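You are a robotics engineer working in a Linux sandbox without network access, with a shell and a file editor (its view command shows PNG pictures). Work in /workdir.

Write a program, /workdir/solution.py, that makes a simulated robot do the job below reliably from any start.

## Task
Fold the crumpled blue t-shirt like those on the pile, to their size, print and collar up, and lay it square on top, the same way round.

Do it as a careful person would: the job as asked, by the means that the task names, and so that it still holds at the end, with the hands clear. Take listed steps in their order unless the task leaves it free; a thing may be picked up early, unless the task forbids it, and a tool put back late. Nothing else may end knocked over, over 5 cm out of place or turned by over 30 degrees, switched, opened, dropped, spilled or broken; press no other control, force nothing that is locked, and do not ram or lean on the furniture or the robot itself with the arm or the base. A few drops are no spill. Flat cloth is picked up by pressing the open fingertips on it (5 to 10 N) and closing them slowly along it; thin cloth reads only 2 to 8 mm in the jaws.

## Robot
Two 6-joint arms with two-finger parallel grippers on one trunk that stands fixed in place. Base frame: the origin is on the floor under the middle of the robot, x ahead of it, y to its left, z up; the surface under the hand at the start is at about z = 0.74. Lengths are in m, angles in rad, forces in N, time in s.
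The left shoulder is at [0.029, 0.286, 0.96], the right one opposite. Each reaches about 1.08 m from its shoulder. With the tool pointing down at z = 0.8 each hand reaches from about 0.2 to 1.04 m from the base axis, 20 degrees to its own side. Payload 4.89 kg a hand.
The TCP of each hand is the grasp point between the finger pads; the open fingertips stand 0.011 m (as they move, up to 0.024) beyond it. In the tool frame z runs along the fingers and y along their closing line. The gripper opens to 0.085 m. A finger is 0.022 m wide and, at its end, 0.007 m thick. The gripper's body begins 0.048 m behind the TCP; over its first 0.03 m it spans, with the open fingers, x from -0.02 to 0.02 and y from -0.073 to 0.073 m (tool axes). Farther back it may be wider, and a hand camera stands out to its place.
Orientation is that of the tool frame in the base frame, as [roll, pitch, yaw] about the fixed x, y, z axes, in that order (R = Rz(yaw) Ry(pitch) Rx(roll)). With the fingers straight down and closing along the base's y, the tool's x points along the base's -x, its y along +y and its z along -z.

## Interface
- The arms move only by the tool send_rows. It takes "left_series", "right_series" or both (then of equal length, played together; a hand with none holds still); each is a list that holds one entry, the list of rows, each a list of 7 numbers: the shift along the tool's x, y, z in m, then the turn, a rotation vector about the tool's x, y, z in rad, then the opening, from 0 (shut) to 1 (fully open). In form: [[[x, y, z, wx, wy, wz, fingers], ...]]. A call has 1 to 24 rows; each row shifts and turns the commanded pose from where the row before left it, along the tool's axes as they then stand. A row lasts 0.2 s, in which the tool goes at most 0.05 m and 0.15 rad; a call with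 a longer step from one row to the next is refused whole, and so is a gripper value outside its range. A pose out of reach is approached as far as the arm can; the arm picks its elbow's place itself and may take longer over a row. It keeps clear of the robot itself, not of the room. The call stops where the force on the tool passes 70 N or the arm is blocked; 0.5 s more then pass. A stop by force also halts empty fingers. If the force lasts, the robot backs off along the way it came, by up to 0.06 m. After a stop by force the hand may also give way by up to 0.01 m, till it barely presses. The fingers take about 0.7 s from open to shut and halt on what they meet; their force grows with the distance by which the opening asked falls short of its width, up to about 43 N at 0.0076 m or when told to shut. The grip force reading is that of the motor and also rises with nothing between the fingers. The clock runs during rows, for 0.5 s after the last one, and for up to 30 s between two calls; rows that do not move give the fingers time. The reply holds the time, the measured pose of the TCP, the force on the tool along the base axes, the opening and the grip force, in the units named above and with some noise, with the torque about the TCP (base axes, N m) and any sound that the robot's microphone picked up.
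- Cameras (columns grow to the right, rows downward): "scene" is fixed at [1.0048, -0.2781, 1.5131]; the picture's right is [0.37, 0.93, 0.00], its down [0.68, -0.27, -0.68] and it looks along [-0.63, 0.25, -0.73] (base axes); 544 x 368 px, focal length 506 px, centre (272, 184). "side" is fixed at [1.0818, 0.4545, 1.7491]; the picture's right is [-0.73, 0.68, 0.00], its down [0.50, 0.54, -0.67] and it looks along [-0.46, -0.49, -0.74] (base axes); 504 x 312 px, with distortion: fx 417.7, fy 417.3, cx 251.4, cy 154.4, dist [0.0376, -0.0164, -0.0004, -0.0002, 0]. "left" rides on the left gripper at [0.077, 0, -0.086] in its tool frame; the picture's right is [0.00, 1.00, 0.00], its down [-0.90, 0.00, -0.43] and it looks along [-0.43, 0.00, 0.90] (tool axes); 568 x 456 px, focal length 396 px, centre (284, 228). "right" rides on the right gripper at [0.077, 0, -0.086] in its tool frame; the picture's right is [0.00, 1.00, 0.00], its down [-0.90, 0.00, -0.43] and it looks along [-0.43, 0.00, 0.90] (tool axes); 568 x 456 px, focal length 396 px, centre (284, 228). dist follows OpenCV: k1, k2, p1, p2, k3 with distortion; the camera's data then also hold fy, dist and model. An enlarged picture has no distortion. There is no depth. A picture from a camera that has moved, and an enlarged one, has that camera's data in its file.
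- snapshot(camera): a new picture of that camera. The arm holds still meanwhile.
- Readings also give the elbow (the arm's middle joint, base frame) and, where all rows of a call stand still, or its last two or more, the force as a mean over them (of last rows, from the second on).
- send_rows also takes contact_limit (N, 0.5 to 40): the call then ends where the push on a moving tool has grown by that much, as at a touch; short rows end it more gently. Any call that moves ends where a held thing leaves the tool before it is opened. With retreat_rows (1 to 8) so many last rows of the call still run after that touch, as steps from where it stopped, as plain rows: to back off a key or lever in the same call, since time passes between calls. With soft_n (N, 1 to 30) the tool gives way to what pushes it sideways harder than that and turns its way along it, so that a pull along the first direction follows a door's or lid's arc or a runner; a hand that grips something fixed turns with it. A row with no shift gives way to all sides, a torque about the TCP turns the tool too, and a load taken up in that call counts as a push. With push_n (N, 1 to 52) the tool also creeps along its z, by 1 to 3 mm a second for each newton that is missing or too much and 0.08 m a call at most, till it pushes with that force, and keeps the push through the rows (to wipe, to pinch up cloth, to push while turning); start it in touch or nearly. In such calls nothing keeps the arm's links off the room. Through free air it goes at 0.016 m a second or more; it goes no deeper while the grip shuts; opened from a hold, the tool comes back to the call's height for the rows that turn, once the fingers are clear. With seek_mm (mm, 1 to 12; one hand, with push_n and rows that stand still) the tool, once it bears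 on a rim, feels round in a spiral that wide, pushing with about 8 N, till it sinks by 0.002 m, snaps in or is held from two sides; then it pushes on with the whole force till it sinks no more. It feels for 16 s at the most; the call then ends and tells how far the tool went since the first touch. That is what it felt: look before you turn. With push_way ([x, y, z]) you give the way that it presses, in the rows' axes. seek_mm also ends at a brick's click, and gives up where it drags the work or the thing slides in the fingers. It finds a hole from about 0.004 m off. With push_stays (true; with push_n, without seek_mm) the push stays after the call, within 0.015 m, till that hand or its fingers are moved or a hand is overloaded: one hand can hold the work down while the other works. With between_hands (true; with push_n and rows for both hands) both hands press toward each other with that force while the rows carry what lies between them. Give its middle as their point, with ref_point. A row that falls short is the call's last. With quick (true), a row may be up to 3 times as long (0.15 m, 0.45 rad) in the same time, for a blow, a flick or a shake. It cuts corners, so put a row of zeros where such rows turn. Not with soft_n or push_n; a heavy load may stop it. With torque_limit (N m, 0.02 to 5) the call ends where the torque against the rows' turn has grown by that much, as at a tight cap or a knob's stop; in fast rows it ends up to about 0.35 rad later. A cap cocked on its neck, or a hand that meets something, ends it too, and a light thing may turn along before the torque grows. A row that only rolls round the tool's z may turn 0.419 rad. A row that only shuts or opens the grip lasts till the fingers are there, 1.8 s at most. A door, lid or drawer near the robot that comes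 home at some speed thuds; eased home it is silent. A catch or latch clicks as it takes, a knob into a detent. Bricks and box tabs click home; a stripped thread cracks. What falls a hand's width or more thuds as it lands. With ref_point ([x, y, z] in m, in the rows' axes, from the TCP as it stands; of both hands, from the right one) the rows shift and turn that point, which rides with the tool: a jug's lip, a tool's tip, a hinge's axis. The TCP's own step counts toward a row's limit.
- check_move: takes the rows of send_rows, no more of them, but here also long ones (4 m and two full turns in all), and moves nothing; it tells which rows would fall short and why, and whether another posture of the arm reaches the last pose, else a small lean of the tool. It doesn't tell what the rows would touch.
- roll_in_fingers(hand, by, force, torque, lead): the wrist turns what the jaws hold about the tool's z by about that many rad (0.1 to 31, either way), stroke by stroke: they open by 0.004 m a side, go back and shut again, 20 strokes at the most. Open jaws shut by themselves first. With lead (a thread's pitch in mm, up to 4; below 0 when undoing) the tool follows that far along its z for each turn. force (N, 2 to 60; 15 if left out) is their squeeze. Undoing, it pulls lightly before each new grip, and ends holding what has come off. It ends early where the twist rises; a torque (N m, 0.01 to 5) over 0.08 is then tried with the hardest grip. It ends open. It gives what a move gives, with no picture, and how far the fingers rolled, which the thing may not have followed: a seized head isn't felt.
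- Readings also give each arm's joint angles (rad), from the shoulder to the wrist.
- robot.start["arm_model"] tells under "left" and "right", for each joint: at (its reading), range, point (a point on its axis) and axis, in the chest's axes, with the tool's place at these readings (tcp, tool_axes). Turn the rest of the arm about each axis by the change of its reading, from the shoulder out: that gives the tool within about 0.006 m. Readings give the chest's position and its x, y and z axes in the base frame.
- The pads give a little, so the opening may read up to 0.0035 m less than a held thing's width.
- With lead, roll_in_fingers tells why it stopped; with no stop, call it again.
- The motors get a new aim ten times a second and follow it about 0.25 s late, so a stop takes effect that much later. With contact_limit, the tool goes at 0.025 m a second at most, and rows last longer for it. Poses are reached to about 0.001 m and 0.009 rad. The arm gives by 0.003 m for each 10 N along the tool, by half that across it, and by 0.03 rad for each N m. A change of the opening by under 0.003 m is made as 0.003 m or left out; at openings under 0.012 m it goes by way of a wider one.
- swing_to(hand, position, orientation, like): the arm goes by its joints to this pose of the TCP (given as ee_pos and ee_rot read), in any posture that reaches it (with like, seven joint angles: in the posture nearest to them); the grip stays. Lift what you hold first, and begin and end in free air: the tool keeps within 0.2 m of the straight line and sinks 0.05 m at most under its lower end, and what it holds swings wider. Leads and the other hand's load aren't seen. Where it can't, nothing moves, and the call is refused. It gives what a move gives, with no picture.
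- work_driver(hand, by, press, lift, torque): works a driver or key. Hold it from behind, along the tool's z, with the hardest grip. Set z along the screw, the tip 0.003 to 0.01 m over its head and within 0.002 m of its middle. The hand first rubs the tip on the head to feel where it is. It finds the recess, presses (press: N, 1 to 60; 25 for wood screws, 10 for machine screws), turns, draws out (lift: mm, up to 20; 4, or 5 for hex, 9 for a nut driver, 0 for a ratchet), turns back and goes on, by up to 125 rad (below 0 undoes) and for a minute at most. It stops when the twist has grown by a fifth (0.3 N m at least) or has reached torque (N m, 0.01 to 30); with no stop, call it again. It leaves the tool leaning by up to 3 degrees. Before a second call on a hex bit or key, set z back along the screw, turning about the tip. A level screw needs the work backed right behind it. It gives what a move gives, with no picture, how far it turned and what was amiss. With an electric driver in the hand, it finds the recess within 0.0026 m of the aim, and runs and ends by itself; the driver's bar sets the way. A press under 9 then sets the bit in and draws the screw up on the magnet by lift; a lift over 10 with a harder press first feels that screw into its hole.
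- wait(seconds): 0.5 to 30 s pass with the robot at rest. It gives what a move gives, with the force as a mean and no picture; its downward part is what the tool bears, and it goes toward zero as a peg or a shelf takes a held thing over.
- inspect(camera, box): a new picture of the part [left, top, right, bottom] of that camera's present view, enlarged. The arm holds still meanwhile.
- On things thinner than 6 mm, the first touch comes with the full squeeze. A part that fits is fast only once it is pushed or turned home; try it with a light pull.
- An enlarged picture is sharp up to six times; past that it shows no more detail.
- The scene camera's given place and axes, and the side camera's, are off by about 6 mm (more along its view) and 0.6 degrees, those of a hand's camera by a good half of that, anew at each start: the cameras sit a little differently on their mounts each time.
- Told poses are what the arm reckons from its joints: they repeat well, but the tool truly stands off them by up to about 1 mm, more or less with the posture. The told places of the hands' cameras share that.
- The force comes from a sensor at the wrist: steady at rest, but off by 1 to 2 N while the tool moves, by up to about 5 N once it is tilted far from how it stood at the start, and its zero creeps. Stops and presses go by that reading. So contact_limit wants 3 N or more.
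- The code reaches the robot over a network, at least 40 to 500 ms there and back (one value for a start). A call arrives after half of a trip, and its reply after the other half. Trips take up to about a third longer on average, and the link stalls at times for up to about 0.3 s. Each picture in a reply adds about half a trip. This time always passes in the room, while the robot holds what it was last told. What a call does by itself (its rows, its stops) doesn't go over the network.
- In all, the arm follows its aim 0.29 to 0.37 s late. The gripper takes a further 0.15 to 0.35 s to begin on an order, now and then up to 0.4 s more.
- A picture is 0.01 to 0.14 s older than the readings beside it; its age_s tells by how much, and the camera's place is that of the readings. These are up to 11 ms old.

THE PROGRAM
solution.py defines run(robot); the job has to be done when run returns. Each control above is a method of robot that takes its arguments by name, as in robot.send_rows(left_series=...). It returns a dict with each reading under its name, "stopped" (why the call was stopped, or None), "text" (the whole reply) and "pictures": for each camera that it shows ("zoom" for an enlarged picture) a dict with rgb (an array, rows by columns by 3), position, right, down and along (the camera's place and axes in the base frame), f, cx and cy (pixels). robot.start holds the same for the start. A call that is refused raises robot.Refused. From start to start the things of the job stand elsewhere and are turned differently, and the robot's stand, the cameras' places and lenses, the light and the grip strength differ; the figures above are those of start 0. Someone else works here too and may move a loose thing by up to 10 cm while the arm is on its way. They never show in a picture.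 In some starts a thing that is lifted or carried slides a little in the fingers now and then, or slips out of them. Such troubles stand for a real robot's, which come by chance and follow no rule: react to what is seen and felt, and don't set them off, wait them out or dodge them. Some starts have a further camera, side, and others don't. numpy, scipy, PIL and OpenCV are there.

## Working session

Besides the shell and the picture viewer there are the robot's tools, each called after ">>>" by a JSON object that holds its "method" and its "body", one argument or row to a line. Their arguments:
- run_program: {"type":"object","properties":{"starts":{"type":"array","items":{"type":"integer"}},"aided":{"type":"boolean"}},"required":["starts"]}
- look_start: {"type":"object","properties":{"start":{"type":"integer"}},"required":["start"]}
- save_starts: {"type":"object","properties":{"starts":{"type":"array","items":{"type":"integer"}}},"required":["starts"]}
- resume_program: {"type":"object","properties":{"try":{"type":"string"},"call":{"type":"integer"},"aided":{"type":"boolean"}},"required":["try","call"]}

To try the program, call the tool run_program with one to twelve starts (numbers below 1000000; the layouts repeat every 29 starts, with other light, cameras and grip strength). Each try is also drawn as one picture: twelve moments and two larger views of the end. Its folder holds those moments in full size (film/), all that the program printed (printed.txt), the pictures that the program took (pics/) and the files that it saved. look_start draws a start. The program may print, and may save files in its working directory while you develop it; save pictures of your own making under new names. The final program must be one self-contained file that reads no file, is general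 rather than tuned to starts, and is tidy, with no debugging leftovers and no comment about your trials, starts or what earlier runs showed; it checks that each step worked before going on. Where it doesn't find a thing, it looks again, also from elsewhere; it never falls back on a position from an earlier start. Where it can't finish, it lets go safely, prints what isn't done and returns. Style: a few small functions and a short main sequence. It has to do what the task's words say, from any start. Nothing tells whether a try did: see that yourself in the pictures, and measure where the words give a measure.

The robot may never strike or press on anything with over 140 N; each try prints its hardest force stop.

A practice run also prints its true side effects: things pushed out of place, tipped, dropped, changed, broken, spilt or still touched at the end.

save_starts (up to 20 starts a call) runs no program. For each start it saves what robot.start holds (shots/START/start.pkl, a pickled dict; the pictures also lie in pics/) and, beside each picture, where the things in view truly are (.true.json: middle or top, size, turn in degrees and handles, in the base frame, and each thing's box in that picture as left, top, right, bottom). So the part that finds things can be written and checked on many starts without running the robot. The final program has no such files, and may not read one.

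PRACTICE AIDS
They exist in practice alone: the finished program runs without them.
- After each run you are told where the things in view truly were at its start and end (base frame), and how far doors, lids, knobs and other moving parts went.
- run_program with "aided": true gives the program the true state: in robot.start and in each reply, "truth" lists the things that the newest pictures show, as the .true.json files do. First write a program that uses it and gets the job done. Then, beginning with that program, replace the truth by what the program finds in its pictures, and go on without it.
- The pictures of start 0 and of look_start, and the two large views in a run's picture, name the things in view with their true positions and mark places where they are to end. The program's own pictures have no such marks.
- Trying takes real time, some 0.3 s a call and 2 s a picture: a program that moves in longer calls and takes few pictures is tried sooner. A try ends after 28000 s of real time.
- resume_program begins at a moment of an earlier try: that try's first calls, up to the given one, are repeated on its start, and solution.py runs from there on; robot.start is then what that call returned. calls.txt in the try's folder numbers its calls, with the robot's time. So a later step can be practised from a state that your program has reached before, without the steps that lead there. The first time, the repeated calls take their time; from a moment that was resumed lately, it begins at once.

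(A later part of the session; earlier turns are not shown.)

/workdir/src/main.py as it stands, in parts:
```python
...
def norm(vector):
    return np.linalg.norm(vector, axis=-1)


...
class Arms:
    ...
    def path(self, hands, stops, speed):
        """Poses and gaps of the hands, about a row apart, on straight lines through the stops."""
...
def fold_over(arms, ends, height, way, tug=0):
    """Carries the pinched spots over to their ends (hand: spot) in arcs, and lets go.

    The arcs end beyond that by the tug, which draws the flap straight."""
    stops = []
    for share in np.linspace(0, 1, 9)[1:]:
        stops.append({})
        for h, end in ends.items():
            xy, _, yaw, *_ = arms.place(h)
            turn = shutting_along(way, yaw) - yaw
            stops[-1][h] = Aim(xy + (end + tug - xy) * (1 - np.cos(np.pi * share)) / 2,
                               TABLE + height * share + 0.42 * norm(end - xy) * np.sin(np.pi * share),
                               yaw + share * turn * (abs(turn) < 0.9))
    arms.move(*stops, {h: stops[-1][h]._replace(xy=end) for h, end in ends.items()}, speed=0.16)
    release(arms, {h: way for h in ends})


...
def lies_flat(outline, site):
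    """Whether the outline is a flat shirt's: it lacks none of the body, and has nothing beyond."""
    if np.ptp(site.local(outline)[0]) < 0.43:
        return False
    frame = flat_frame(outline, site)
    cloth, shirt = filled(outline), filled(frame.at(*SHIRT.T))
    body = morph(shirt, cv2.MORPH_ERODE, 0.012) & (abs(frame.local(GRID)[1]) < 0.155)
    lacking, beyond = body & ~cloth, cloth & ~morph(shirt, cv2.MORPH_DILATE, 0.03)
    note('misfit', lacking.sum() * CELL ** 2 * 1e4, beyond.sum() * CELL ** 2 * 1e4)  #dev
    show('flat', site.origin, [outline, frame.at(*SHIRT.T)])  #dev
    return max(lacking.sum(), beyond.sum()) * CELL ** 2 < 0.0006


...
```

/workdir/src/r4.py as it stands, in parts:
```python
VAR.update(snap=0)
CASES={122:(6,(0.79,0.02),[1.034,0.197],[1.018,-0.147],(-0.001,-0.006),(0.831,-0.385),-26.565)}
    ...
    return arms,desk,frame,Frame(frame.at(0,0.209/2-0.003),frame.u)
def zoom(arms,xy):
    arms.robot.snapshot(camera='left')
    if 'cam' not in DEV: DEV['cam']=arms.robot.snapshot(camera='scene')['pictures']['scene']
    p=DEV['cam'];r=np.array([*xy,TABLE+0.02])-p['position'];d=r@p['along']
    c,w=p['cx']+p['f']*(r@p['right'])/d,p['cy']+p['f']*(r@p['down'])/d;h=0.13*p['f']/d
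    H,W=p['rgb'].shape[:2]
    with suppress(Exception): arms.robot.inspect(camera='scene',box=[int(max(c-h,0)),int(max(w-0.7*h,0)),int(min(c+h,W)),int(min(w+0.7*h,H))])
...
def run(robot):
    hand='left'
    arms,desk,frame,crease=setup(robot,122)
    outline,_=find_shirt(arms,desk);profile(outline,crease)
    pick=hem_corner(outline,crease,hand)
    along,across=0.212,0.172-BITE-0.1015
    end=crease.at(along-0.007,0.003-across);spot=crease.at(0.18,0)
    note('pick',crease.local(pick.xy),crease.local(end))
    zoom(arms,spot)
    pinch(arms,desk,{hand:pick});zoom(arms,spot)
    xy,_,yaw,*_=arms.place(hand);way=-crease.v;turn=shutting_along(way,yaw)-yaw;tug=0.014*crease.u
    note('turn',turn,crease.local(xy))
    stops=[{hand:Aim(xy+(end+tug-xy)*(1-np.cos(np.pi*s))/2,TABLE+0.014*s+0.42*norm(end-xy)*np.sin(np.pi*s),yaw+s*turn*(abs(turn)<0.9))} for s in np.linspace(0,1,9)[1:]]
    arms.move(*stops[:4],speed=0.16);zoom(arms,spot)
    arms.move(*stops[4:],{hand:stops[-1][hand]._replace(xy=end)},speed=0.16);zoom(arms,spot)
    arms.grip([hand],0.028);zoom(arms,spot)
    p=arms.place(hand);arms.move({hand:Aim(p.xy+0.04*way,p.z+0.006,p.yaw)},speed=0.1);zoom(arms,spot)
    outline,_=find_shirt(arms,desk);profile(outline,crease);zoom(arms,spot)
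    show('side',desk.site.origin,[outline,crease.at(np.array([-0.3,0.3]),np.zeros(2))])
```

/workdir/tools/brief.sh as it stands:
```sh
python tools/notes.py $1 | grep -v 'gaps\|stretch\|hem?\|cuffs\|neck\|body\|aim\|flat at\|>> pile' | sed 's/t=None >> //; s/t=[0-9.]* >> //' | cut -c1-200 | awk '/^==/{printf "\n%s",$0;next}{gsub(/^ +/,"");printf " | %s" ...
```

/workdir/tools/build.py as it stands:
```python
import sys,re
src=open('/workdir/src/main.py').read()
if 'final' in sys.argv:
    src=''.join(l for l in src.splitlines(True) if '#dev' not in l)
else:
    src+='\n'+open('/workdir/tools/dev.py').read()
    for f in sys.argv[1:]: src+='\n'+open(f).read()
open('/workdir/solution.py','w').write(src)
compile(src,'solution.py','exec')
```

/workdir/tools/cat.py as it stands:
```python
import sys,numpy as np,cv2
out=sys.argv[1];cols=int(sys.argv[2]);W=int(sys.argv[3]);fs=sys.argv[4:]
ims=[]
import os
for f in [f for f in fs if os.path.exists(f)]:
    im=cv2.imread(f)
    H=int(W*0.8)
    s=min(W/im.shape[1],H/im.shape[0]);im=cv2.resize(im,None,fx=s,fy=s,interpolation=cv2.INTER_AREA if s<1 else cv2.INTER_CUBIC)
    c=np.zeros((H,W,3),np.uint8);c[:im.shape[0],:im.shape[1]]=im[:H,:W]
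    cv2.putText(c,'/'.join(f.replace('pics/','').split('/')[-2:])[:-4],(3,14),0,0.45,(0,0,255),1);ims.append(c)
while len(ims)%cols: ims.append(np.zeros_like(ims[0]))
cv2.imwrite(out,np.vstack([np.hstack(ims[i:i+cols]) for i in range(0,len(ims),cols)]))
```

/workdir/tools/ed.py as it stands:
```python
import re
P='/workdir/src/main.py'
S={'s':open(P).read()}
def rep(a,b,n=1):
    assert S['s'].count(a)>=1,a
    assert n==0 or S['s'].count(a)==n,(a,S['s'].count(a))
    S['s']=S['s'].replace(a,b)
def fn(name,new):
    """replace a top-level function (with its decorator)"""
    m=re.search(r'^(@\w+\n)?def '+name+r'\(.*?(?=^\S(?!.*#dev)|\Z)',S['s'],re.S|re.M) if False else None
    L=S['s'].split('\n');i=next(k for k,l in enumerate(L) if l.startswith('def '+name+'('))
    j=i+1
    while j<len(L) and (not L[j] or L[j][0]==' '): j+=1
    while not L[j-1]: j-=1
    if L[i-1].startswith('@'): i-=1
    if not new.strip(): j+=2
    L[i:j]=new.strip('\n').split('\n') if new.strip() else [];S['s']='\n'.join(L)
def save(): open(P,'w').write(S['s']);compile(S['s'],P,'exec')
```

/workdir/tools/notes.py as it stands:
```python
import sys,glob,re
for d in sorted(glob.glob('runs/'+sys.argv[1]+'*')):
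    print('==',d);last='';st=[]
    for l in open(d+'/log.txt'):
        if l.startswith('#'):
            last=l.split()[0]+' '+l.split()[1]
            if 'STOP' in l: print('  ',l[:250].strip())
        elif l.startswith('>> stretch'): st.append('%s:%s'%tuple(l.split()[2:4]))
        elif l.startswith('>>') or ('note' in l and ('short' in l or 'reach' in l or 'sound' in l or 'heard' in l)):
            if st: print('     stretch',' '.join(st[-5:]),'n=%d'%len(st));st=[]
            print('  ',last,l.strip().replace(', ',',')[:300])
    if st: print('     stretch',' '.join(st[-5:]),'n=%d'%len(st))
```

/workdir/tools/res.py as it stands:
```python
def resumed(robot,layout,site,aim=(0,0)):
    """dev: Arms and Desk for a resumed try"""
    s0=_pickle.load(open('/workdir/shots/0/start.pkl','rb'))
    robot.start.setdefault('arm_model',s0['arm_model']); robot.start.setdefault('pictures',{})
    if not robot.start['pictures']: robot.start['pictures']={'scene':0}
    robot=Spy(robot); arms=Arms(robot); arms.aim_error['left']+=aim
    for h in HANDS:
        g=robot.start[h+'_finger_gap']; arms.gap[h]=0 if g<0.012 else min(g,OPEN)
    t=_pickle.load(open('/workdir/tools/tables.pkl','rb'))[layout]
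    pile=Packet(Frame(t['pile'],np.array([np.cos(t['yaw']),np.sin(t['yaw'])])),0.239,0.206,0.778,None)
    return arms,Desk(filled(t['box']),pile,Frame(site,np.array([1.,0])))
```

View /workdir/view/a.png

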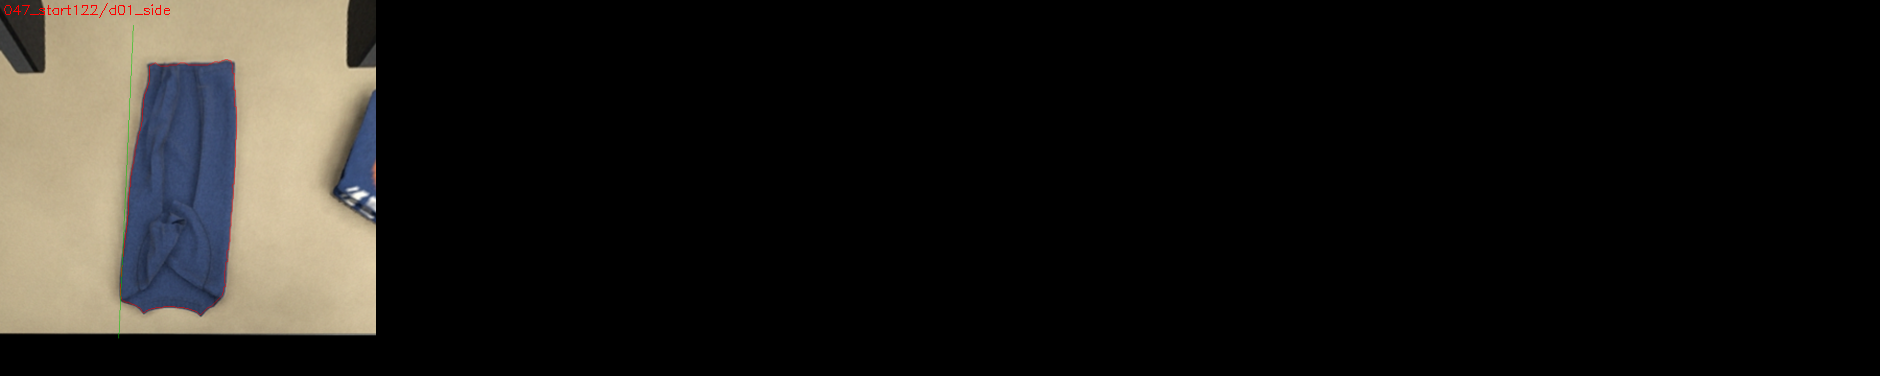

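View /workdir/view/b.png

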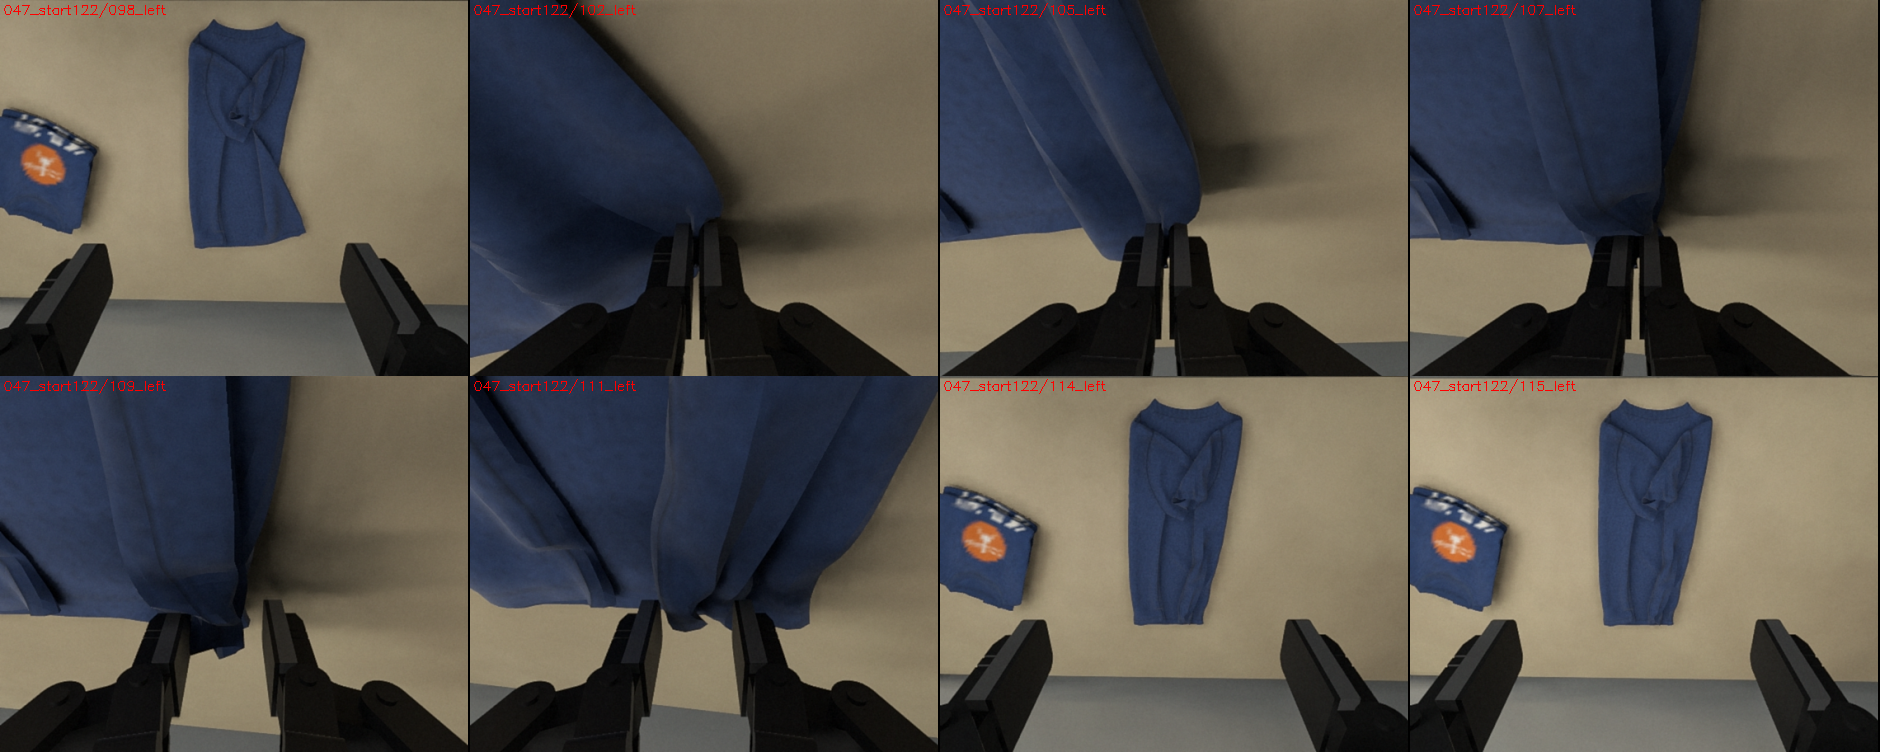

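View /workdir/runs/047_start122/pics/099_scene.png

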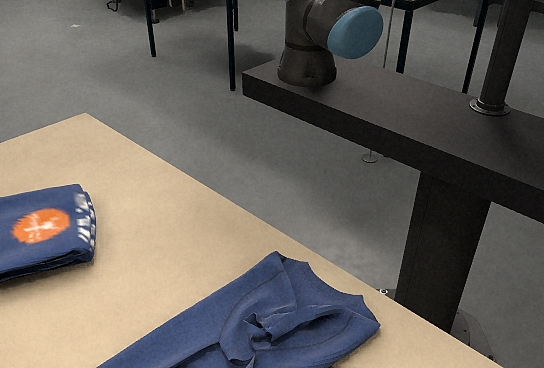

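```bash
cd /workdir; python - <<'E'
s=open('src/r4.py').read()
s=s.replace("def zoom(arms,xy):\n    arms.robot.snapshot(camera='left')\n","def zoom(arms,xy):\n    return arms.robot.snapshot(camera='left')\n")
s=s.replace("0.42*norm(end-xy)*np.sin(np.pi*s)","LIFT*np.sin(np.pi*s)").replace("VAR.update(snap=0)","VAR.update(snap=0);LIFT=0.052")
open('src/r4.py','w').write(s)
E
python tools/build.py tools/res.py src/r4.py
```

```text
(no output)
```

>>> {"method": "resume_program", "body": {
  "try": "045_start122",
  "call": 72
}}

```text
start 122: the program ran to its end; ended at 166 s after 17 calls; force stops 0; side effects: none; picture: runs/048_start122/film.png
truly, at the start (base frame, m): blue t-shirt middle [0.716, -0.032, 0.766], its own corners (two of the hem, then the upper outer ends) [[0.656, -0.035, 0.746], [0.697, 0.0, 0.742], [0.713, -0.067, 0.741], [0.765, 0.105, 0.747]], the middle of its top edge [0.767, -0.01, 0.742], 20% lying open; folded blue t-shirt middle [0.839, -0.382, 0.771], turned -114.0 degrees; folded blue t-shirt middle [0.834, -0.383, 0.75], turned -117.0 degrees
truly, at the end (base frame, m): blue t-shirt middle [0.775, 0.037, 0.747], its own corners (two of the hem, then the upper outer ends) [[1.007, 0.049, 0.761], [1.009, -0.001, 0.757], [0.679, 0.081, 0.755], [0.706, 0.087, 0.77]], the middle of its top edge [0.556, 0.043, 0.742], 53% lying open
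```

```bash
cd /workdir; d=$(ls -d runs/* | tail -1); grep '>>' $d/log.txt; python tools/cat.py view/b.png 4 470 $(ls $d/pics/*left*.png | tail -8)
```

```text
>> layout 29232 {'snap': 0}
>> edge [-0.002, -0.008, -0.012, -0.014, -0.017, 0.001, 0.021, 0.045, 0.061, -0.001]
>> pick [0.171, 0.032] [0.205, -0.039]
>> gaps [2.0]
>> turn 0.231 [0.175, 0.034]
>> edge [-0.002, -0.004, -0.006, -0.004, -0.0, 0.001, 0.001, -0.001, -0.001, -0.007]
```

View /workdir/view/b.png

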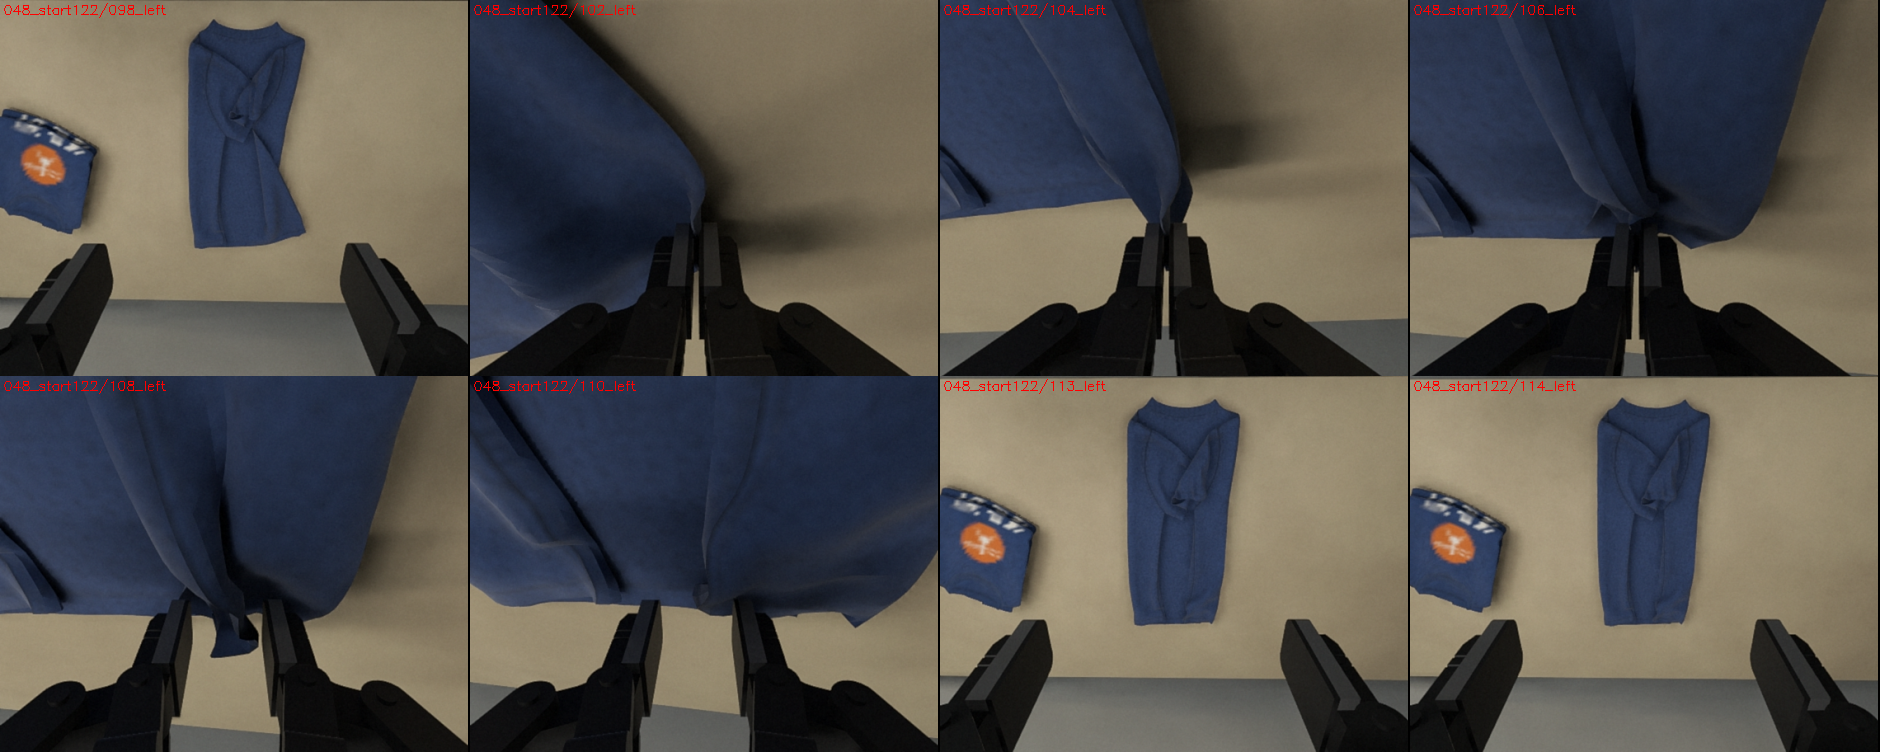

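```bash
cd /workdir; sed -i 's/LIFT=0.052/LIFT=0.066/' src/r4.py; python tools/build.py tools/res.py src/r4.py
```

```text
(no output)
```

>>> {"method": "resume_program", "body": {
  "try": "045_start122",
  "call": 72
}}

```text
start 122: the program ran to its end; ended at 166 s after 17 calls; force stops 0; side effects: none; picture: runs/049_start122/film.png
truly, at the start (base frame, m): blue t-shirt middle [0.716, -0.032, 0.766], its own corners (two of the hem, then the upper outer ends) [[0.656, -0.035, 0.746], [0.697, 0.0, 0.742], [0.713, -0.067, 0.741], [0.765, 0.105, 0.747]], the middle of its top edge [0.767, -0.01, 0.742], 20% lying open; folded blue t-shirt middle [0.839, -0.382, 0.771], turned -114.0 degrees; folded blue t-shirt middle [0.834, -0.383, 0.75], turned -117.0 degrees
truly, at the end (base frame, m): blue t-shirt middle [0.775, 0.038, 0.747], its own corners (two of the hem, then the upper outer ends) [[1.013, 0.069, 0.752], [1.01, -0.001, 0.757], [0.678, 0.081, 0.755], [0.705, 0.087, 0.77]], the middle of its top edge [0.555, 0.043, 0.742], 53% lying open
```

```bash
cd /workdir; d=$(ls -d runs/* | tail -1); grep '>>' $d/log.txt; python tools/cat.py view/b.png 4 470 $(ls $d/pics/*left*.png | tail -8)
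```

```text
>> layout 29232 {'snap': 0}
>> edge [-0.002, -0.008, -0.012, -0.014, -0.017, 0.001, 0.021, 0.045, 0.061, 0.005]
>> pick [0.171, 0.032] [0.205, -0.039]
>> gaps [2.0]
>> turn 0.231 [0.175, 0.034]
>> edge [-0.002, -0.004, -0.006, -0.004, -0.002, -0.001, 0.003, 0.003, 0.001, 0.001]
```

View /workdir/view/b.png

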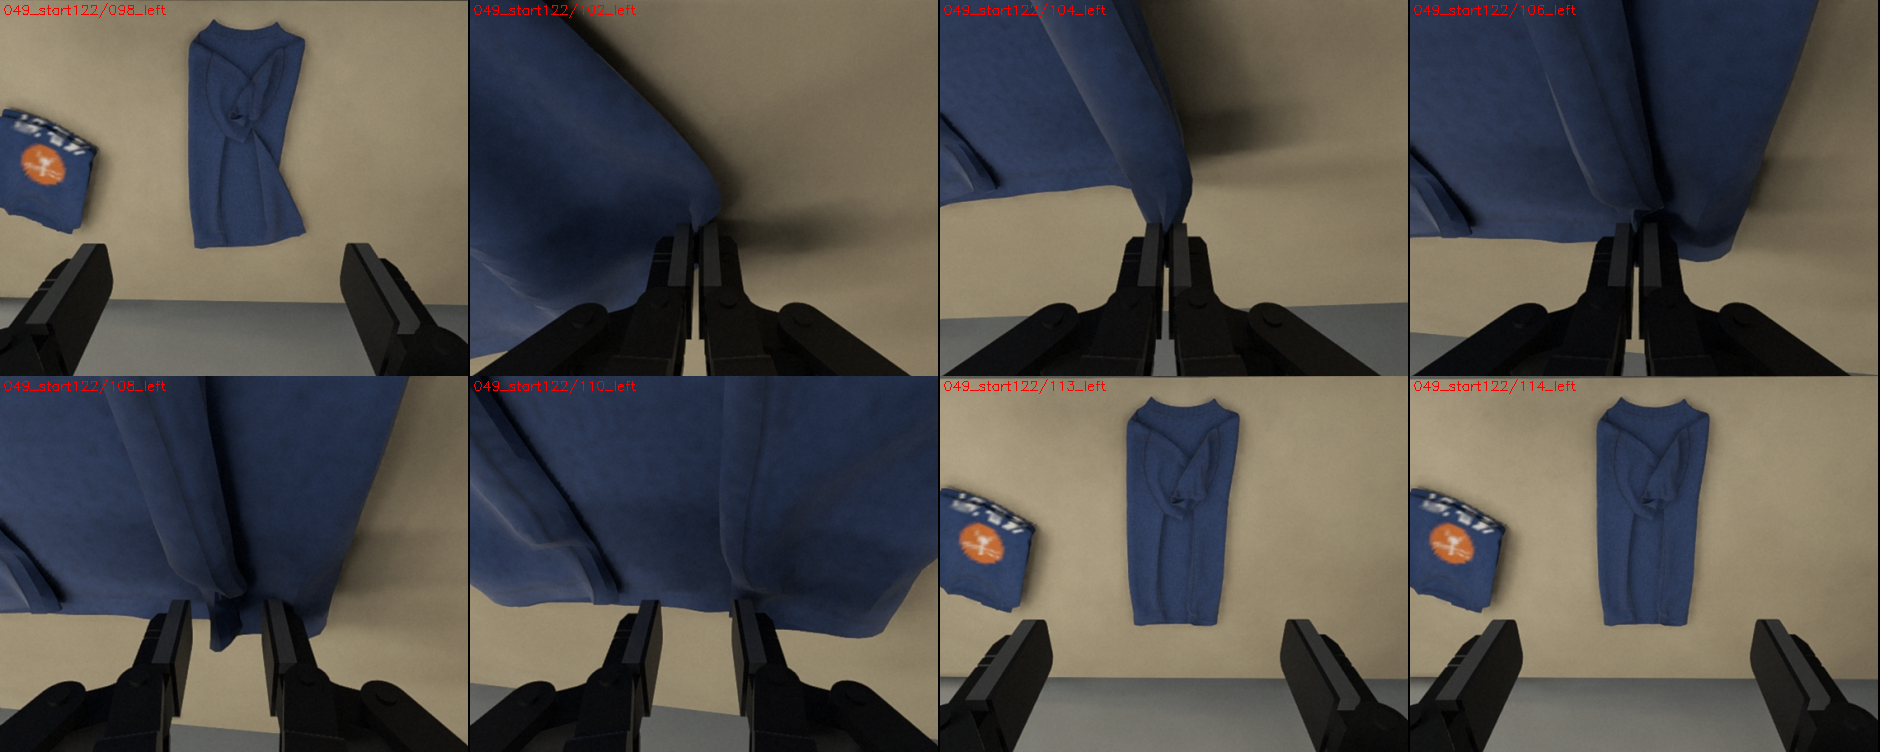

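```bash
cd /workdir; python - <<'E'
import sys
sys.path.insert(0,'tools')
from ed import *
rep("""    The arcs end beyond that by the tug, which draws the flap straight.\"\"\"""","""    A flap rolls over only if it is lifted taut. The arcs end beyond by the tug, which draws it straight.\"\"\"""")
rep("0.42 * norm(end - xy) * np.sin(np.pi * share)","max(0.42 * norm(end - xy), 0.062) * np.sin(np.pi * share)")
rep("CELL ** 2 < 0.0006","CELL ** 2 < 0.0001")
save()
E
printf 'VAR.update(snap=0)\nATTEMPTS=1\n' > src/v1.py; python tools/build.py src/v1.py; cp src/main.py src/main_050.py
```

```text
(no output)
```

>>> {"method": "run_program", "body": {
  "starts": [100,94,51,283,291,298,304,301,302,305,307,310]
}}

```text
start 100: the program ran to its end; ended at 225 s after 100 calls; force stops 0; side effects: none; picture: runs/050_start100/film.png
truly, at the start (base frame, m): blue t-shirt middle [0.546, 0.04, 0.766], its own corners (two of the hem, then the upper outer ends) [[0.5, 0.001, 0.746], [0.511, 0.054, 0.742], [0.565, 0.011, 0.741], [0.501, 0.179, 0.747]], the middle of its top edge [0.573, 0.088, 0.742], 20% lying open; folded blue t-shirt middle [0.548, -0.422, 0.771], turned -107.0 degrees; folded blue t-shirt middle [0.544, -0.43, 0.75], turned -110.0 degrees
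truly, at the end (base frame, m): blue t-shirt middle [0.533, -0.416, 0.793], its own corners (two of the hem, then the upper outer ends) [[0.624, -0.434, 0.799], [0.641, -0.495, 0.797], [0.55, -0.41, 0.786], [0.581, -0.356, 0.791]], the middle of its top edge [0.637, -0.461, 0.792], 28% lying open

start 94: the program ran to its end; ended at 261 s after 112 calls; force stops 0; side effects: none; picture: runs/050_start94/film.png
truly, at the start (base frame, m): blue t-shirt middle [0.572, 0.017, 0.766], its own corners (two of the hem, then the upper outer ends) [[0.52, -0.011, 0.746], [0.542, 0.038, 0.742], [0.585, -0.015, 0.741], [0.557, 0.163, 0.747]], the middle of its top edge [0.609, 0.06, 0.742], 21% lying open; folded blue t-shirt middle [0.695, -0.347, 0.771], turned -61.0 degrees; folded blue t-shirt middle [0.698, -0.355, 0.75], turned -63.0 degrees
truly, at the end (base frame, m): blue t-shirt middle [0.686, -0.355, 0.793], its own corners (two of the hem, then the upper outer ends) [[0.766, -0.278, 0.795], [0.833, -0.354, 0.801], [0.705, -0.314, 0.802], [0.671, -0.295, 0.79]], the middle of its top edge [0.789, -0.307, 0.789], 29% lying open

start 51: the program ran to its end; ended at 310 s after 114 calls; force stops 0; side effects: none; picture: runs/050_start51/film.png
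truly, at the start (base frame, m): blue t-shirt middle [0.843, 0.167, 0.766], its own corners (two of the hem, then the upper outer ends) [[0.787, 0.187, 0.746], [0.838, 0.204, 0.742], [0.828, 0.136, 0.741], [0.94, 0.276, 0.747]], the middle of its top edge [0.899, 0.168, 0.742], 20% lying open; folded blue t-shirt middle [0.616, -0.104, 0.771], turned -123.0 degrees; folded blue t-shirt middle [0.617, -0.107, 0.75], turned -125.0 degrees
truly, at the end (base frame, m): blue t-shirt middle [0.62, -0.266, 0.751], its own corners (two of the hem, then the upper outer ends) [[0.735, -0.106, 0.741], [0.864, -0.332, 0.742], [0.575, -0.423, 0.741], [0.484, -0.174, 0.764]], the middle of its top edge [0.407, -0.275, 0.742], 62% lying open
the shirt does not lie flat
not done: the shirt does not lie neatly folded on the pile

start 283: the program ran to its end; ended at 132 s after 49 calls; force stops 0; side effects: none; picture: runs/050_start283/film.png
truly, at the start (base frame, m): blue t-shirt middle [0.843, 0.167, 0.766], its own corners (two of the hem, then the upper outer ends) [[0.787, 0.187, 0.746], [0.838, 0.204, 0.742], [0.828, 0.136, 0.741], [0.94, 0.276, 0.747]], the middle of its top edge [0.899, 0.168, 0.742], 20% lying open; folded blue t-shirt middle [0.616, -0.104, 0.771], turned -123.0 degrees; folded blue t-shirt middle [0.617, -0.107, 0.75], turned -125.0 degrees
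truly, at the end (base frame, m): blue t-shirt middle [0.599, -0.296, 0.752], its own corners (two of the hem, then the upper outer ends) [[0.693, -0.318, 0.742], [0.717, -0.526, 0.742], [0.783, -0.169, 0.748], [0.348, -0.186, 0.741]], the middle of its top edge [0.549, -0.203, 0.773], 50% lying open
the left hand fell short
not done: the shirt does not lie neatly folded on the pile

start 291: the program ran to its end; ended at 286 s after 125 calls; force stops 0; side effects: none; picture: runs/050_start291/film.png
truly, at the start (base frame, m): blue t-shirt middle [0.74, 0.055, 0.766], its own corners (two of the hem, then the upper outer ends) [[0.683, 0.041, 0.746], [0.716, 0.083, 0.742], [0.745, 0.021, 0.741], [0.76, 0.2, 0.747]], the middle of its top edge [0.786, 0.088, 0.742], 21% lying open; folded blue t-shirt middle [0.811, -0.243, 0.771], turned -104.0 degrees; folded blue t-shirt middle [0.807, -0.254, 0.75], turned -106.0 degrees
truly, at the end (base frame, m): blue t-shirt middle [0.894, 0.022, 0.754], its own corners (two of the hem, then the upper outer ends) [[0.979, 0.06, 0.76], [1.006, -0.013, 0.75], [0.922, -0.014, 0.748], [0.839, 0.092, 0.749]], the middle of its top edge [1.012, 0.015, 0.748], 26% lying open
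the shirt is not folded neatly
not done: the shirt does not lie neatly folded on the pile

start 298: the program ran to its end; ended at 302 s after 133 calls; force stops 0; side effects: none; picture: runs/050_start298/film.png
truly, at the start (base frame, m): blue t-shirt middle [0.711, 0.141, 0.766], its own corners (two of the hem, then the upper outer ends) [[0.659, 0.11, 0.746], [0.679, 0.16, 0.742], [0.725, 0.109, 0.741], [0.69, 0.285, 0.747]], the middle of its top edge [0.745, 0.184, 0.742], 20% lying open; folded blue t-shirt middle [0.733, -0.336, 0.771], turned -114.0 degrees; folded blue t-shirt middle [0.728, -0.338, 0.75], turned -117.0 degrees
truly, at the end (base frame, m): blue t-shirt middle [0.717, -0.337, 0.794], its own corners (two of the hem, then the upper outer ends) [[0.825, -0.381, 0.793], [0.798, -0.461, 0.789], [0.768, -0.324, 0.801], [0.715, -0.249, 0.79]], the middle of its top edge [0.803, -0.408, 0.788], 29% lying open

start 304: the program ran to its end; ended at 250 s after 111 calls; force stops 0; side effects: none; picture: runs/050_start304/film.png
truly, at the start (base frame, m): blue t-shirt middle [0.649, 0.317, 0.766], its own corners (two of the hem, then the upper outer ends) [[0.589, 0.319, 0.746], [0.633, 0.35, 0.742], [0.644, 0.282, 0.741], [0.709, 0.45, 0.747]], the middle of its top edge [0.702, 0.335, 0.742], 20% lying open; folded blue t-shirt middle [0.67, -0.111, 0.771], turned -71.0 degrees; folded blue t-shirt middle [0.672, -0.114, 0.75], turned -74.0 degrees
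truly, at the end (base frame, m): blue t-shirt middle [0.661, -0.101, 0.794], its own corners (two of the hem, then the upper outer ends) [[0.757, -0.048, 0.8], [0.796, -0.122, 0.794], [0.697, -0.07, 0.788], [0.642, -0.004, 0.795]], the middle of its top edge [0.775, -0.077, 0.795], 28% lying open

start 301: the program ran to its end; ended at 247 s after 112 calls; force stops 0; side effects: none; picture: runs/050_start301/film.png
truly, at the start (base frame, m): blue t-shirt middle [0.621, -0.065, 0.766], its own corners (two of the hem, then the upper outer ends) [[0.562, -0.066, 0.746], [0.604, -0.032, 0.742], [0.618, -0.1, 0.741], [0.674, 0.071, 0.747]], the middle of its top edge [0.673, -0.045, 0.742], 20% lying open; folded blue t-shirt middle [0.665, -0.344, 0.771], turned -101.0 degrees; folded blue t-shirt middle [0.662, -0.358, 0.75], turned -103.0 degrees
truly, at the end (base frame, m): blue t-shirt middle [0.649, -0.34, 0.794], its own corners (two of the hem, then the upper outer ends) [[0.781, -0.333, 0.791], [0.781, -0.427, 0.796], [0.673, -0.32, 0.786], [0.591, -0.304, 0.799]], the middle of its top edge [0.753, -0.358, 0.789], 29% lying open

start 302: the program ran to its end; ended at 249 s after 112 calls; force stops 0; side effects: none; picture: runs/050_start302/film.png
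truly, at the start (base frame, m): blue t-shirt middle [0.528, 0.049, 0.766], its own corners (two of the hem, then the upper outer ends) [[0.47, 0.035, 0.746], [0.504, 0.077, 0.742], [0.533, 0.015, 0.741], [0.55, 0.194, 0.747]], the middle of its top edge [0.574, 0.081, 0.742], 20% lying open; folded blue t-shirt middle [0.544, -0.306, 0.771], turned -78.0 degrees; folded blue t-shirt middle [0.546, -0.307, 0.75], turned -81.0 degrees
truly, at the end (base frame, m): blue t-shirt middle [0.525, -0.311, 0.794], its own corners (two of the hem, then the upper outer ends) [[0.653, -0.246, 0.792], [0.673, -0.347, 0.792], [0.521, -0.363, 0.793], [0.448, -0.222, 0.79]], the middle of its top edge [0.636, -0.291, 0.787], 28% lying open

start 305: the program ran to its end; ended at 281 s after 112 calls; force stops 0; side effects: none; picture: runs/050_start305/film.png
truly, at the start (base frame, m): blue t-shirt middle [0.556, 0.119, 0.766], its own corners (two of the hem, then the upper outer ends) [[0.5, 0.098, 0.746], [0.529, 0.144, 0.742], [0.564, 0.085, 0.741], [0.562, 0.265, 0.747]], the middle of its top edge [0.598, 0.155, 0.742], 21% lying open; folded blue t-shirt middle [0.557, -0.24, 0.771], turned -117.0 degrees; folded blue t-shirt middle [0.551, -0.242, 0.75], turned -120.0 degrees
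truly, at the end (base frame, m): blue t-shirt middle [0.538, -0.234, 0.795], its own corners (two of the hem, then the upper outer ends) [[0.657, -0.268, 0.794], [0.632, -0.333, 0.791], [0.483, -0.299, 0.791], [0.578, -0.154, 0.797]], the middle of its top edge [0.644, -0.285, 0.793], 27% lying open

start 307: the program ran to its end; ended at 242 s after 108 calls; force stops 0; side effects: none; picture: runs/050_start307/film.png
truly, at the start (base frame, m): blue t-shirt middle [0.419, -0.06, 0.766], its own corners (two of the hem, then the upper outer ends) [[0.361, -0.075, 0.746], [0.393, -0.032, 0.742], [0.424, -0.094, 0.741], [0.437, 0.085, 0.747]], the middle of its top edge [0.464, -0.027, 0.742], 20% lying open; folded blue t-shirt middle [0.443, -0.481, 0.771], turned -63.0 degrees; folded blue t-shirt middle [0.445, -0.489, 0.75], turned -65.0 degrees
truly, at the end (base frame, m): blue t-shirt middle [0.714, 0.008, 0.754], its own corners (two of the hem, then the upper outer ends) [[0.834, 0.033, 0.756], [0.841, -0.03, 0.752], [0.686, -0.057, 0.752], [0.634, 0.088, 0.763]], the middle of its top edge [0.835, 0.002, 0.75], 26% lying open; folded blue t-shirt middle [0.443, -0.481, 0.771], turned -63.0 degrees; folded blue t-shirt middle [0.445, -0.489, 0.75], turned -65.0 degrees
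the right hand fell short
not done: the shirt does not lie neatly folded on the pile

start 310: the program ran to its end; ended at 278 s after 113 calls; force stops 0; side effects: none; picture: runs/050_start310/film.png
truly, at the start (base frame, m): blue t-shirt middle [0.637, 0.047, 0.766], its own corners (two of the hem, then the upper outer ends) [[0.578, 0.04, 0.746], [0.616, 0.078, 0.742], [0.637, 0.012, 0.741], [0.677, 0.188, 0.747]], the middle of its top edge [0.687, 0.073, 0.742], 20% lying open; folded blue t-shirt middle [0.657, -0.275, 0.771], turned -91.0 degrees; folded blue t-shirt middle [0.655, -0.285, 0.75], turned -94.0 degrees
truly, at the end (base frame, m): blue t-shirt middle [0.636, -0.275, 0.794], its own corners (two of the hem, then the upper outer ends) [[0.758, -0.247, 0.802], [0.751, -0.34, 0.794], [0.664, -0.255, 0.789], [0.625, -0.249, 0.787]], the middle of its top edge [0.746, -0.287, 0.799], 29% lying open
```

```bash
cd /workdir; sh tools/brief.sh 050 | cut -c1-900; python tools/t29.py 050; cp view/a.png view/s.png; python tools/t23.py 050
```

```text
== runs/050_start100 | >> layout 31922 {'snap': 0} | #7 site [0.62,0.06] 0.886 berth [0.0,0.0] [0.543,-0.421] | #11 aside [0.0,0.0] 0.0 | #43 misfit 0.0 0.0 | #58 hem out 0.056 | #72 hem out 0.062 | #79 strip 0.476 0.193 0.204 0.187 -1.287 | #90 packet 0.236 0.2 0.204 0.93 | #90 neat [-0.0,-0.0,-0.0,-0.003] 0.914 0.823 53.36 [-0.04,0.002] | #90 stand [0.0,0.0] | #92 packet 0.236 0.2 0.204 0.932 | #92 neat [-0.001,-0.001,-0.001,-0.003] 0.916 0.828 53.72 [-0.04,0.002] | #100 neat [0.003,-0.0,0.009,0.003] 0.887 0.872 55.04 [-0.038,-0.001] | #100 tips [0.012,0.009,0.008,0.011]
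== runs/050_start283 | >> layout 35007 {'snap': 0} | #7 site [0.65,-0.2] 0.985 berth [0.04,0.36] [0.84,0.177] | #18 aside [0.01,-0.02] 0.78 | #37 slant 0.372 -0.05 0.011 | #38 t=93.6 note right hand out of reach,approached as far as the arm can: row 14 (row 14: the arm would meet the other arm; short by 0.029 m and 0.052 rad) | #38 SETBACK Short('the left hand fell short') | #49 back [-0.0,0.0] -34.099
== runs/050_start291 | >> layout 33985 {'snap': 0} | #7 site [0.78,0.0] 1.007 berth [0.04,-0.16] [0.792,-0.406] | #17 aside [0.0,0.03] 0.0 | #34 slant 0.305 0.034 0.093 | #62 misfit 0.0 0.0 | #77 hem out 0.065 | #91 hem out 0.079 | #98 strip 0.484 0.203 0.214 0.197 -0.719 | #109 packet 0.244 0.204 0.212 0.908 | #109 neat [0.004,0.004,0.003,0.004] 0.877 0.679 46.0 [-0.025,-0.006] | #109 SETBACK Setback('the shirt is not folded neatly') | #119 back [0.028,-0.01] -14.036 | #125 back [0.011,0.01] -17.354
== runs/050_start298 | >> layout 34307 {'snap': 0} | #7 site [0.78,0.0] 1.006 berth [0.08,-0.04] [0.779,-0.41] | #17 aside [0.02,0.03] 0.0 | #34 slant 0.287 0.028 0.07 | #62 misfit 0.0 0.0 | #77 hem out 0.056 | #91 hem out 0.073 | #98 strip 0.485 0.196 0.203 0.189 -2.518 | #109 packet 0.234 0.196 0.202 0.946 | #109 neat [0.0,0.0,-0.0,-0.001] 0.915 0.864 52.54 [-0.04,-0.001] | #109 stand [-0.16,0.05] | #117 slid [0.021,-0.005] | #119 packet 0.234 0.196 0.204 0.945 | #119 neat [0.001,0.001,0.001,-0.001] 0.913 0.862 52.56 [-0.04,-0.001] | #127 neat [0.005,0.01,0.012,0.007] 0.873 0.9 53.7 [-0.037,-0.003] | #127 tips [0.013,0.011,0.009,0.012] | #133 back [0.003,0.019] -30.141
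== runs/050_start301 | >> layout 31605 {'snap': 0} | #7 site [0.69,0.08] 0.957 berth [0.0,0.0] [0.655,-0.345] | #11 aside [0.02,0.04] 0.0 | #29 slant 0.348 0.01 0.125 | #55 misfit 0.0 0.0 | #70 hem out 0.06 | #84 hem out 0.068 | #91 strip 0.484 0.192 0.202 0.188 -1.906 | #102 packet 0.237 0.198 0.203 0.948 | #102 neat [-0.001,-0.001,-0.002,-0.003] 0.923 0.892 52.46 [-0.044,-0.001] | #102 stand [0.0,0.0] | #104 packet 0.237 0.198 0.203 0.947 | #104 neat [-0.001,-0.001,-0.002,-0.003] 0.927 0.89 52.5 [-0.044,-0.001] | #112 neat [0.003,0.015,0.009,0.003] 0.872 0.896 52.98 [-0.048,0.002] | #112 tips [0.014,0.01,0.007,0.015]
== runs/050_start302 | >> layout 35193 {'snap': 0} | #7 site [0.61,0.13] 0.913 berth [0.0,0.0] [0.542,-0.309] | #11 aside [0.0,0.0] 0.0 | #27 slant 0.34 0.012 0.132 | #55 misfit 0.0 0.0 | #70 hem out 0.067 | #84 hem out 0.06 | #91 strip 0.486 0.199 0.213 0.194 -1.983 | #102 packet 0.243 0.205 0.211 0.932 | #102 neat [0.002,0.002,0.002,0.001] 0.919 0.862 52.92 [-0.044,-0.002] | #102 stand [0.0,0.0] | #104 packet 0.246 0.205 0.212 0.925 | #104 neat [0.003,0.003,0.003,0.001] 0.907 0.854 52.94 [-0.046,-0.003] | #112 neat [0.004,0.005,0.008,-0.001] 0.905 0.883 51.52 [-0.044,-0.005] | #112 tips [0.011,0.01,0.008,0.009]
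== runs/050_start304 | >> layout 37278 {'snap': 0} | #7 site [0.69,0.11] 0.971 berth [-0.04,-0.16] [0.673,-0.277] | #17 aside [0.0,0.04] 0.0 | #48 misfit 0.0 0.0 | #63 hem out 0.063 | #77 hem out 0.06 | #84 strip 0.481 0.2 0.206 0.193 -0.325 | #95 packet 0.231 0.201 0.211 0.936 | #95 neat [0.001,0.001,0.002,0.005] 0.916 0.887 54.66 [-0.032,-0.001] | #95 stand [0.0,0.0] | #97 packet 0.231 0.202 0.212 0.931 | #97 neat [0.001,0.001,0.003,0.006] 0.917 0.888 54.78 [-0.032,-0.0] | #105 neat [0.002,0.01,0.008,0.004] 0.893 0.891 53.04 [-0.031,-0.002] | #105 tips [0.015,0.008,0.006,0.009] | #111 back [-0.006,-0.009] 12.407
== runs/050_start305 | >> layout 35031 {'snap': 0} | #7 site [0.65,0.21] 0.99 berth [0.0,0.0] [0.545,-0.238] | #11 aside [0.02,0.03] 0.0 | #28 slant 0.356 0.021 0.139 | #55 misfit 0.0 0.0 | #70 hem out 0.065 | #84 hem out 0.068 | #91 strip 0.491 0.19 0.201 0.185 1.117 | #102 packet 0.236 0.194 0.2 0.949 | #102 neat [-0.0,-0.0,-0.002,-0.002] 0.923 0.859 50.3 [-0.04,0.004] | #102 stand [0.0,0.0] | #104 packet 0.237 0.194 0.198 0.95 | #104 neat [-0.0,-0.0,-0.003,-0.003] 0.933 0.859 50.32 [-0.04,0.004] | #112 neat [0.004,-0.004,0.001,-0.003] 0.914 0.866 51.88 [-0.039,0.002] | #112 tips [0.011,0.009,0.007,0.006]
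== runs/050_start307 | >> layout 28675 {'snap': 0} | #7 site [0.61,0.0] 0.85 berth [0.0,0.0] [0.433,-0.492] | #11 aside [0.0,0.0] 0.0 | #29 slant 0.294 -0.031 0.041 | #56 misfit 0.0 0.0 | #71 hem out 0.068 | #85 hem out 0.064 | #92 strip 0.484 0.198 0.21 0.193 -2.527 | #103 packet 0.239 0.201 0.207 0.942 | #103 neat [0.0,0.0,0.001,-0.002] 0.919 0.889 51.32 [-0.041,-0.001] | #103 stand [0.1,-0.0] | #104 SETBACK Short('the right hand fell short')
== runs/050_start310 | >> layout 33757 {'snap': 0} | #7 site [0.69,0.13] 0.981 berth [0.0,0.0] [0.647,-0.282] | #11 aside [0.0,0.04] 0.0 | #28 slant 0.3 0.042 0.1 | #56 misfit 0.0 0.0 | #71 hem out 0.067 | #85 hem out 0.068 | #92 strip 0.483 0.204 0.215 0.199 -1.318 | #103 packet 0.251 0.213 0.216 0.918 | #103 neat [0.006,0.006,0.005,0.005] 0.908 0.84 56.1 [-0.045,0.005] | #103 stand [0.0,0.0] | #105 packet 0.251 0.213 0.217 0.917 | #105 neat [0.006,0.006,0.006,0.005] 0.908 0.842 56.48 [-0.045,0.004] | #113 neat [0.006,-0.005,0.012,0.019] 0.87 0.864 55.1 [-0.048,0.001] | #113 tips [0.012,0.007,0.013,0.011]
== runs/050_start51 | >> layout 33610 {'snap': 0} | #7 site [0.65,-0.2] 0.985 berth [0.04,0.36] [0.844,0.177] | #18 aside [0.01,-0.02] 0.78 | #49 misfit 113.04 0.96 | #63 misfit 79.04 0.92 | #77 misfit 71.68 0.76 | #90 misfit 82.0 1.16 | #103 misfit 75.32 0.36 | #103 SETBACK Setback('the shirt does not lie flat') | #114 back [0.0,0.0] -34.692
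== runs/050_start94 | >> layout 33603 {'snap': 0} | #7 site [0.69,0.03] 0.935 berth [0.0,0.0] [0.693,-0.35] | #11 aside [0.03,0.05] 0.0 | #28 slant 0.238 -0.052 0.004 | #56 misfit 0.0 0.0 | #71 hem out 0.053 | #85 hem out 0.069 | #92 strip 0.481 0.198 0.211 0.192 -2.444 | #103 packet 0.229 0.207 0.211 0.96 | #103 neat [-0.006,-0.006,0.001,0.002] 0.943 0.891 56.86 [-0.034,0.0] | #103 stand [0.0,0.0] | #105 packet 0.231 0.208 0.211 0.953 | #105 neat [-0.005,-0.005,0.001,0.002] 0.938 0.89 56.8 [-0.035,0.0] | #112 neat [0.003,0.008,0.013,0.003] 0.88 0.873 54.7 [-0.034,-0.004] | #112 tips [0.015,0.01,0.007,0.011]
050_start100/128_right.png [ 9 12 11  6] [6 9 6 1] [3 3 3 1]  [0.003, -0.0, 0.009, 0.003] 0.887 0.872 55.04 [-0.038, -0.001]
050_start298/159_right.png [11 11 12  9] [ 7  6 10  5] [5 5 4 2]  [0.005, 0.01, 0.012, 0.007] 0.873 0.9 53.7 [-0.037, -0.003]
050_start301/142_right.png [ 9 17 15  7] [ 5 15 13  3] [3 8 9 2]  [0.003, 0.015, 0.009, 0.003] 0.872 0.896 52.98 [-0.048, 0.002]
050_start302/141_right.png [11 11 10  8] [6 7 6 4] [4 3 3 3]  [0.004, 0.005, 0.008, -0.001] 0.905 0.883 51.52 [-0.044, -0.005]
050_start304/133_right.png [ 8 16  9  6] [ 3 14  4  2] [2 8 3 1]  [0.002, 0.01, 0.008, 0.004] 0.893 0.891 53.04 [-0.031, -0.002]
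050_start305/143_right.png [ 9 11  6  7] [4 7 3 4] [4 3 2 3]  [0.004, -0.004, 0.001, -0.003] 0.914 0.866 51.88 [-0.039, 0.002]
050_start310/144_right.png [ 7 12 12 13] [ 2  7  9 10] [1 3 2 3]  [0.006, -0.005, 0.012, 0.019] 0.87 0.864 55.1 [-0.048, 0.001]
050_start94/142_right.png [10 16 11  7] [ 5 14  8  3] [ 2 11  3  1]  [0.003, 0.008, 0.013, 0.003] 0.88 0.873 54.7 [-0.034, -0.004]
```

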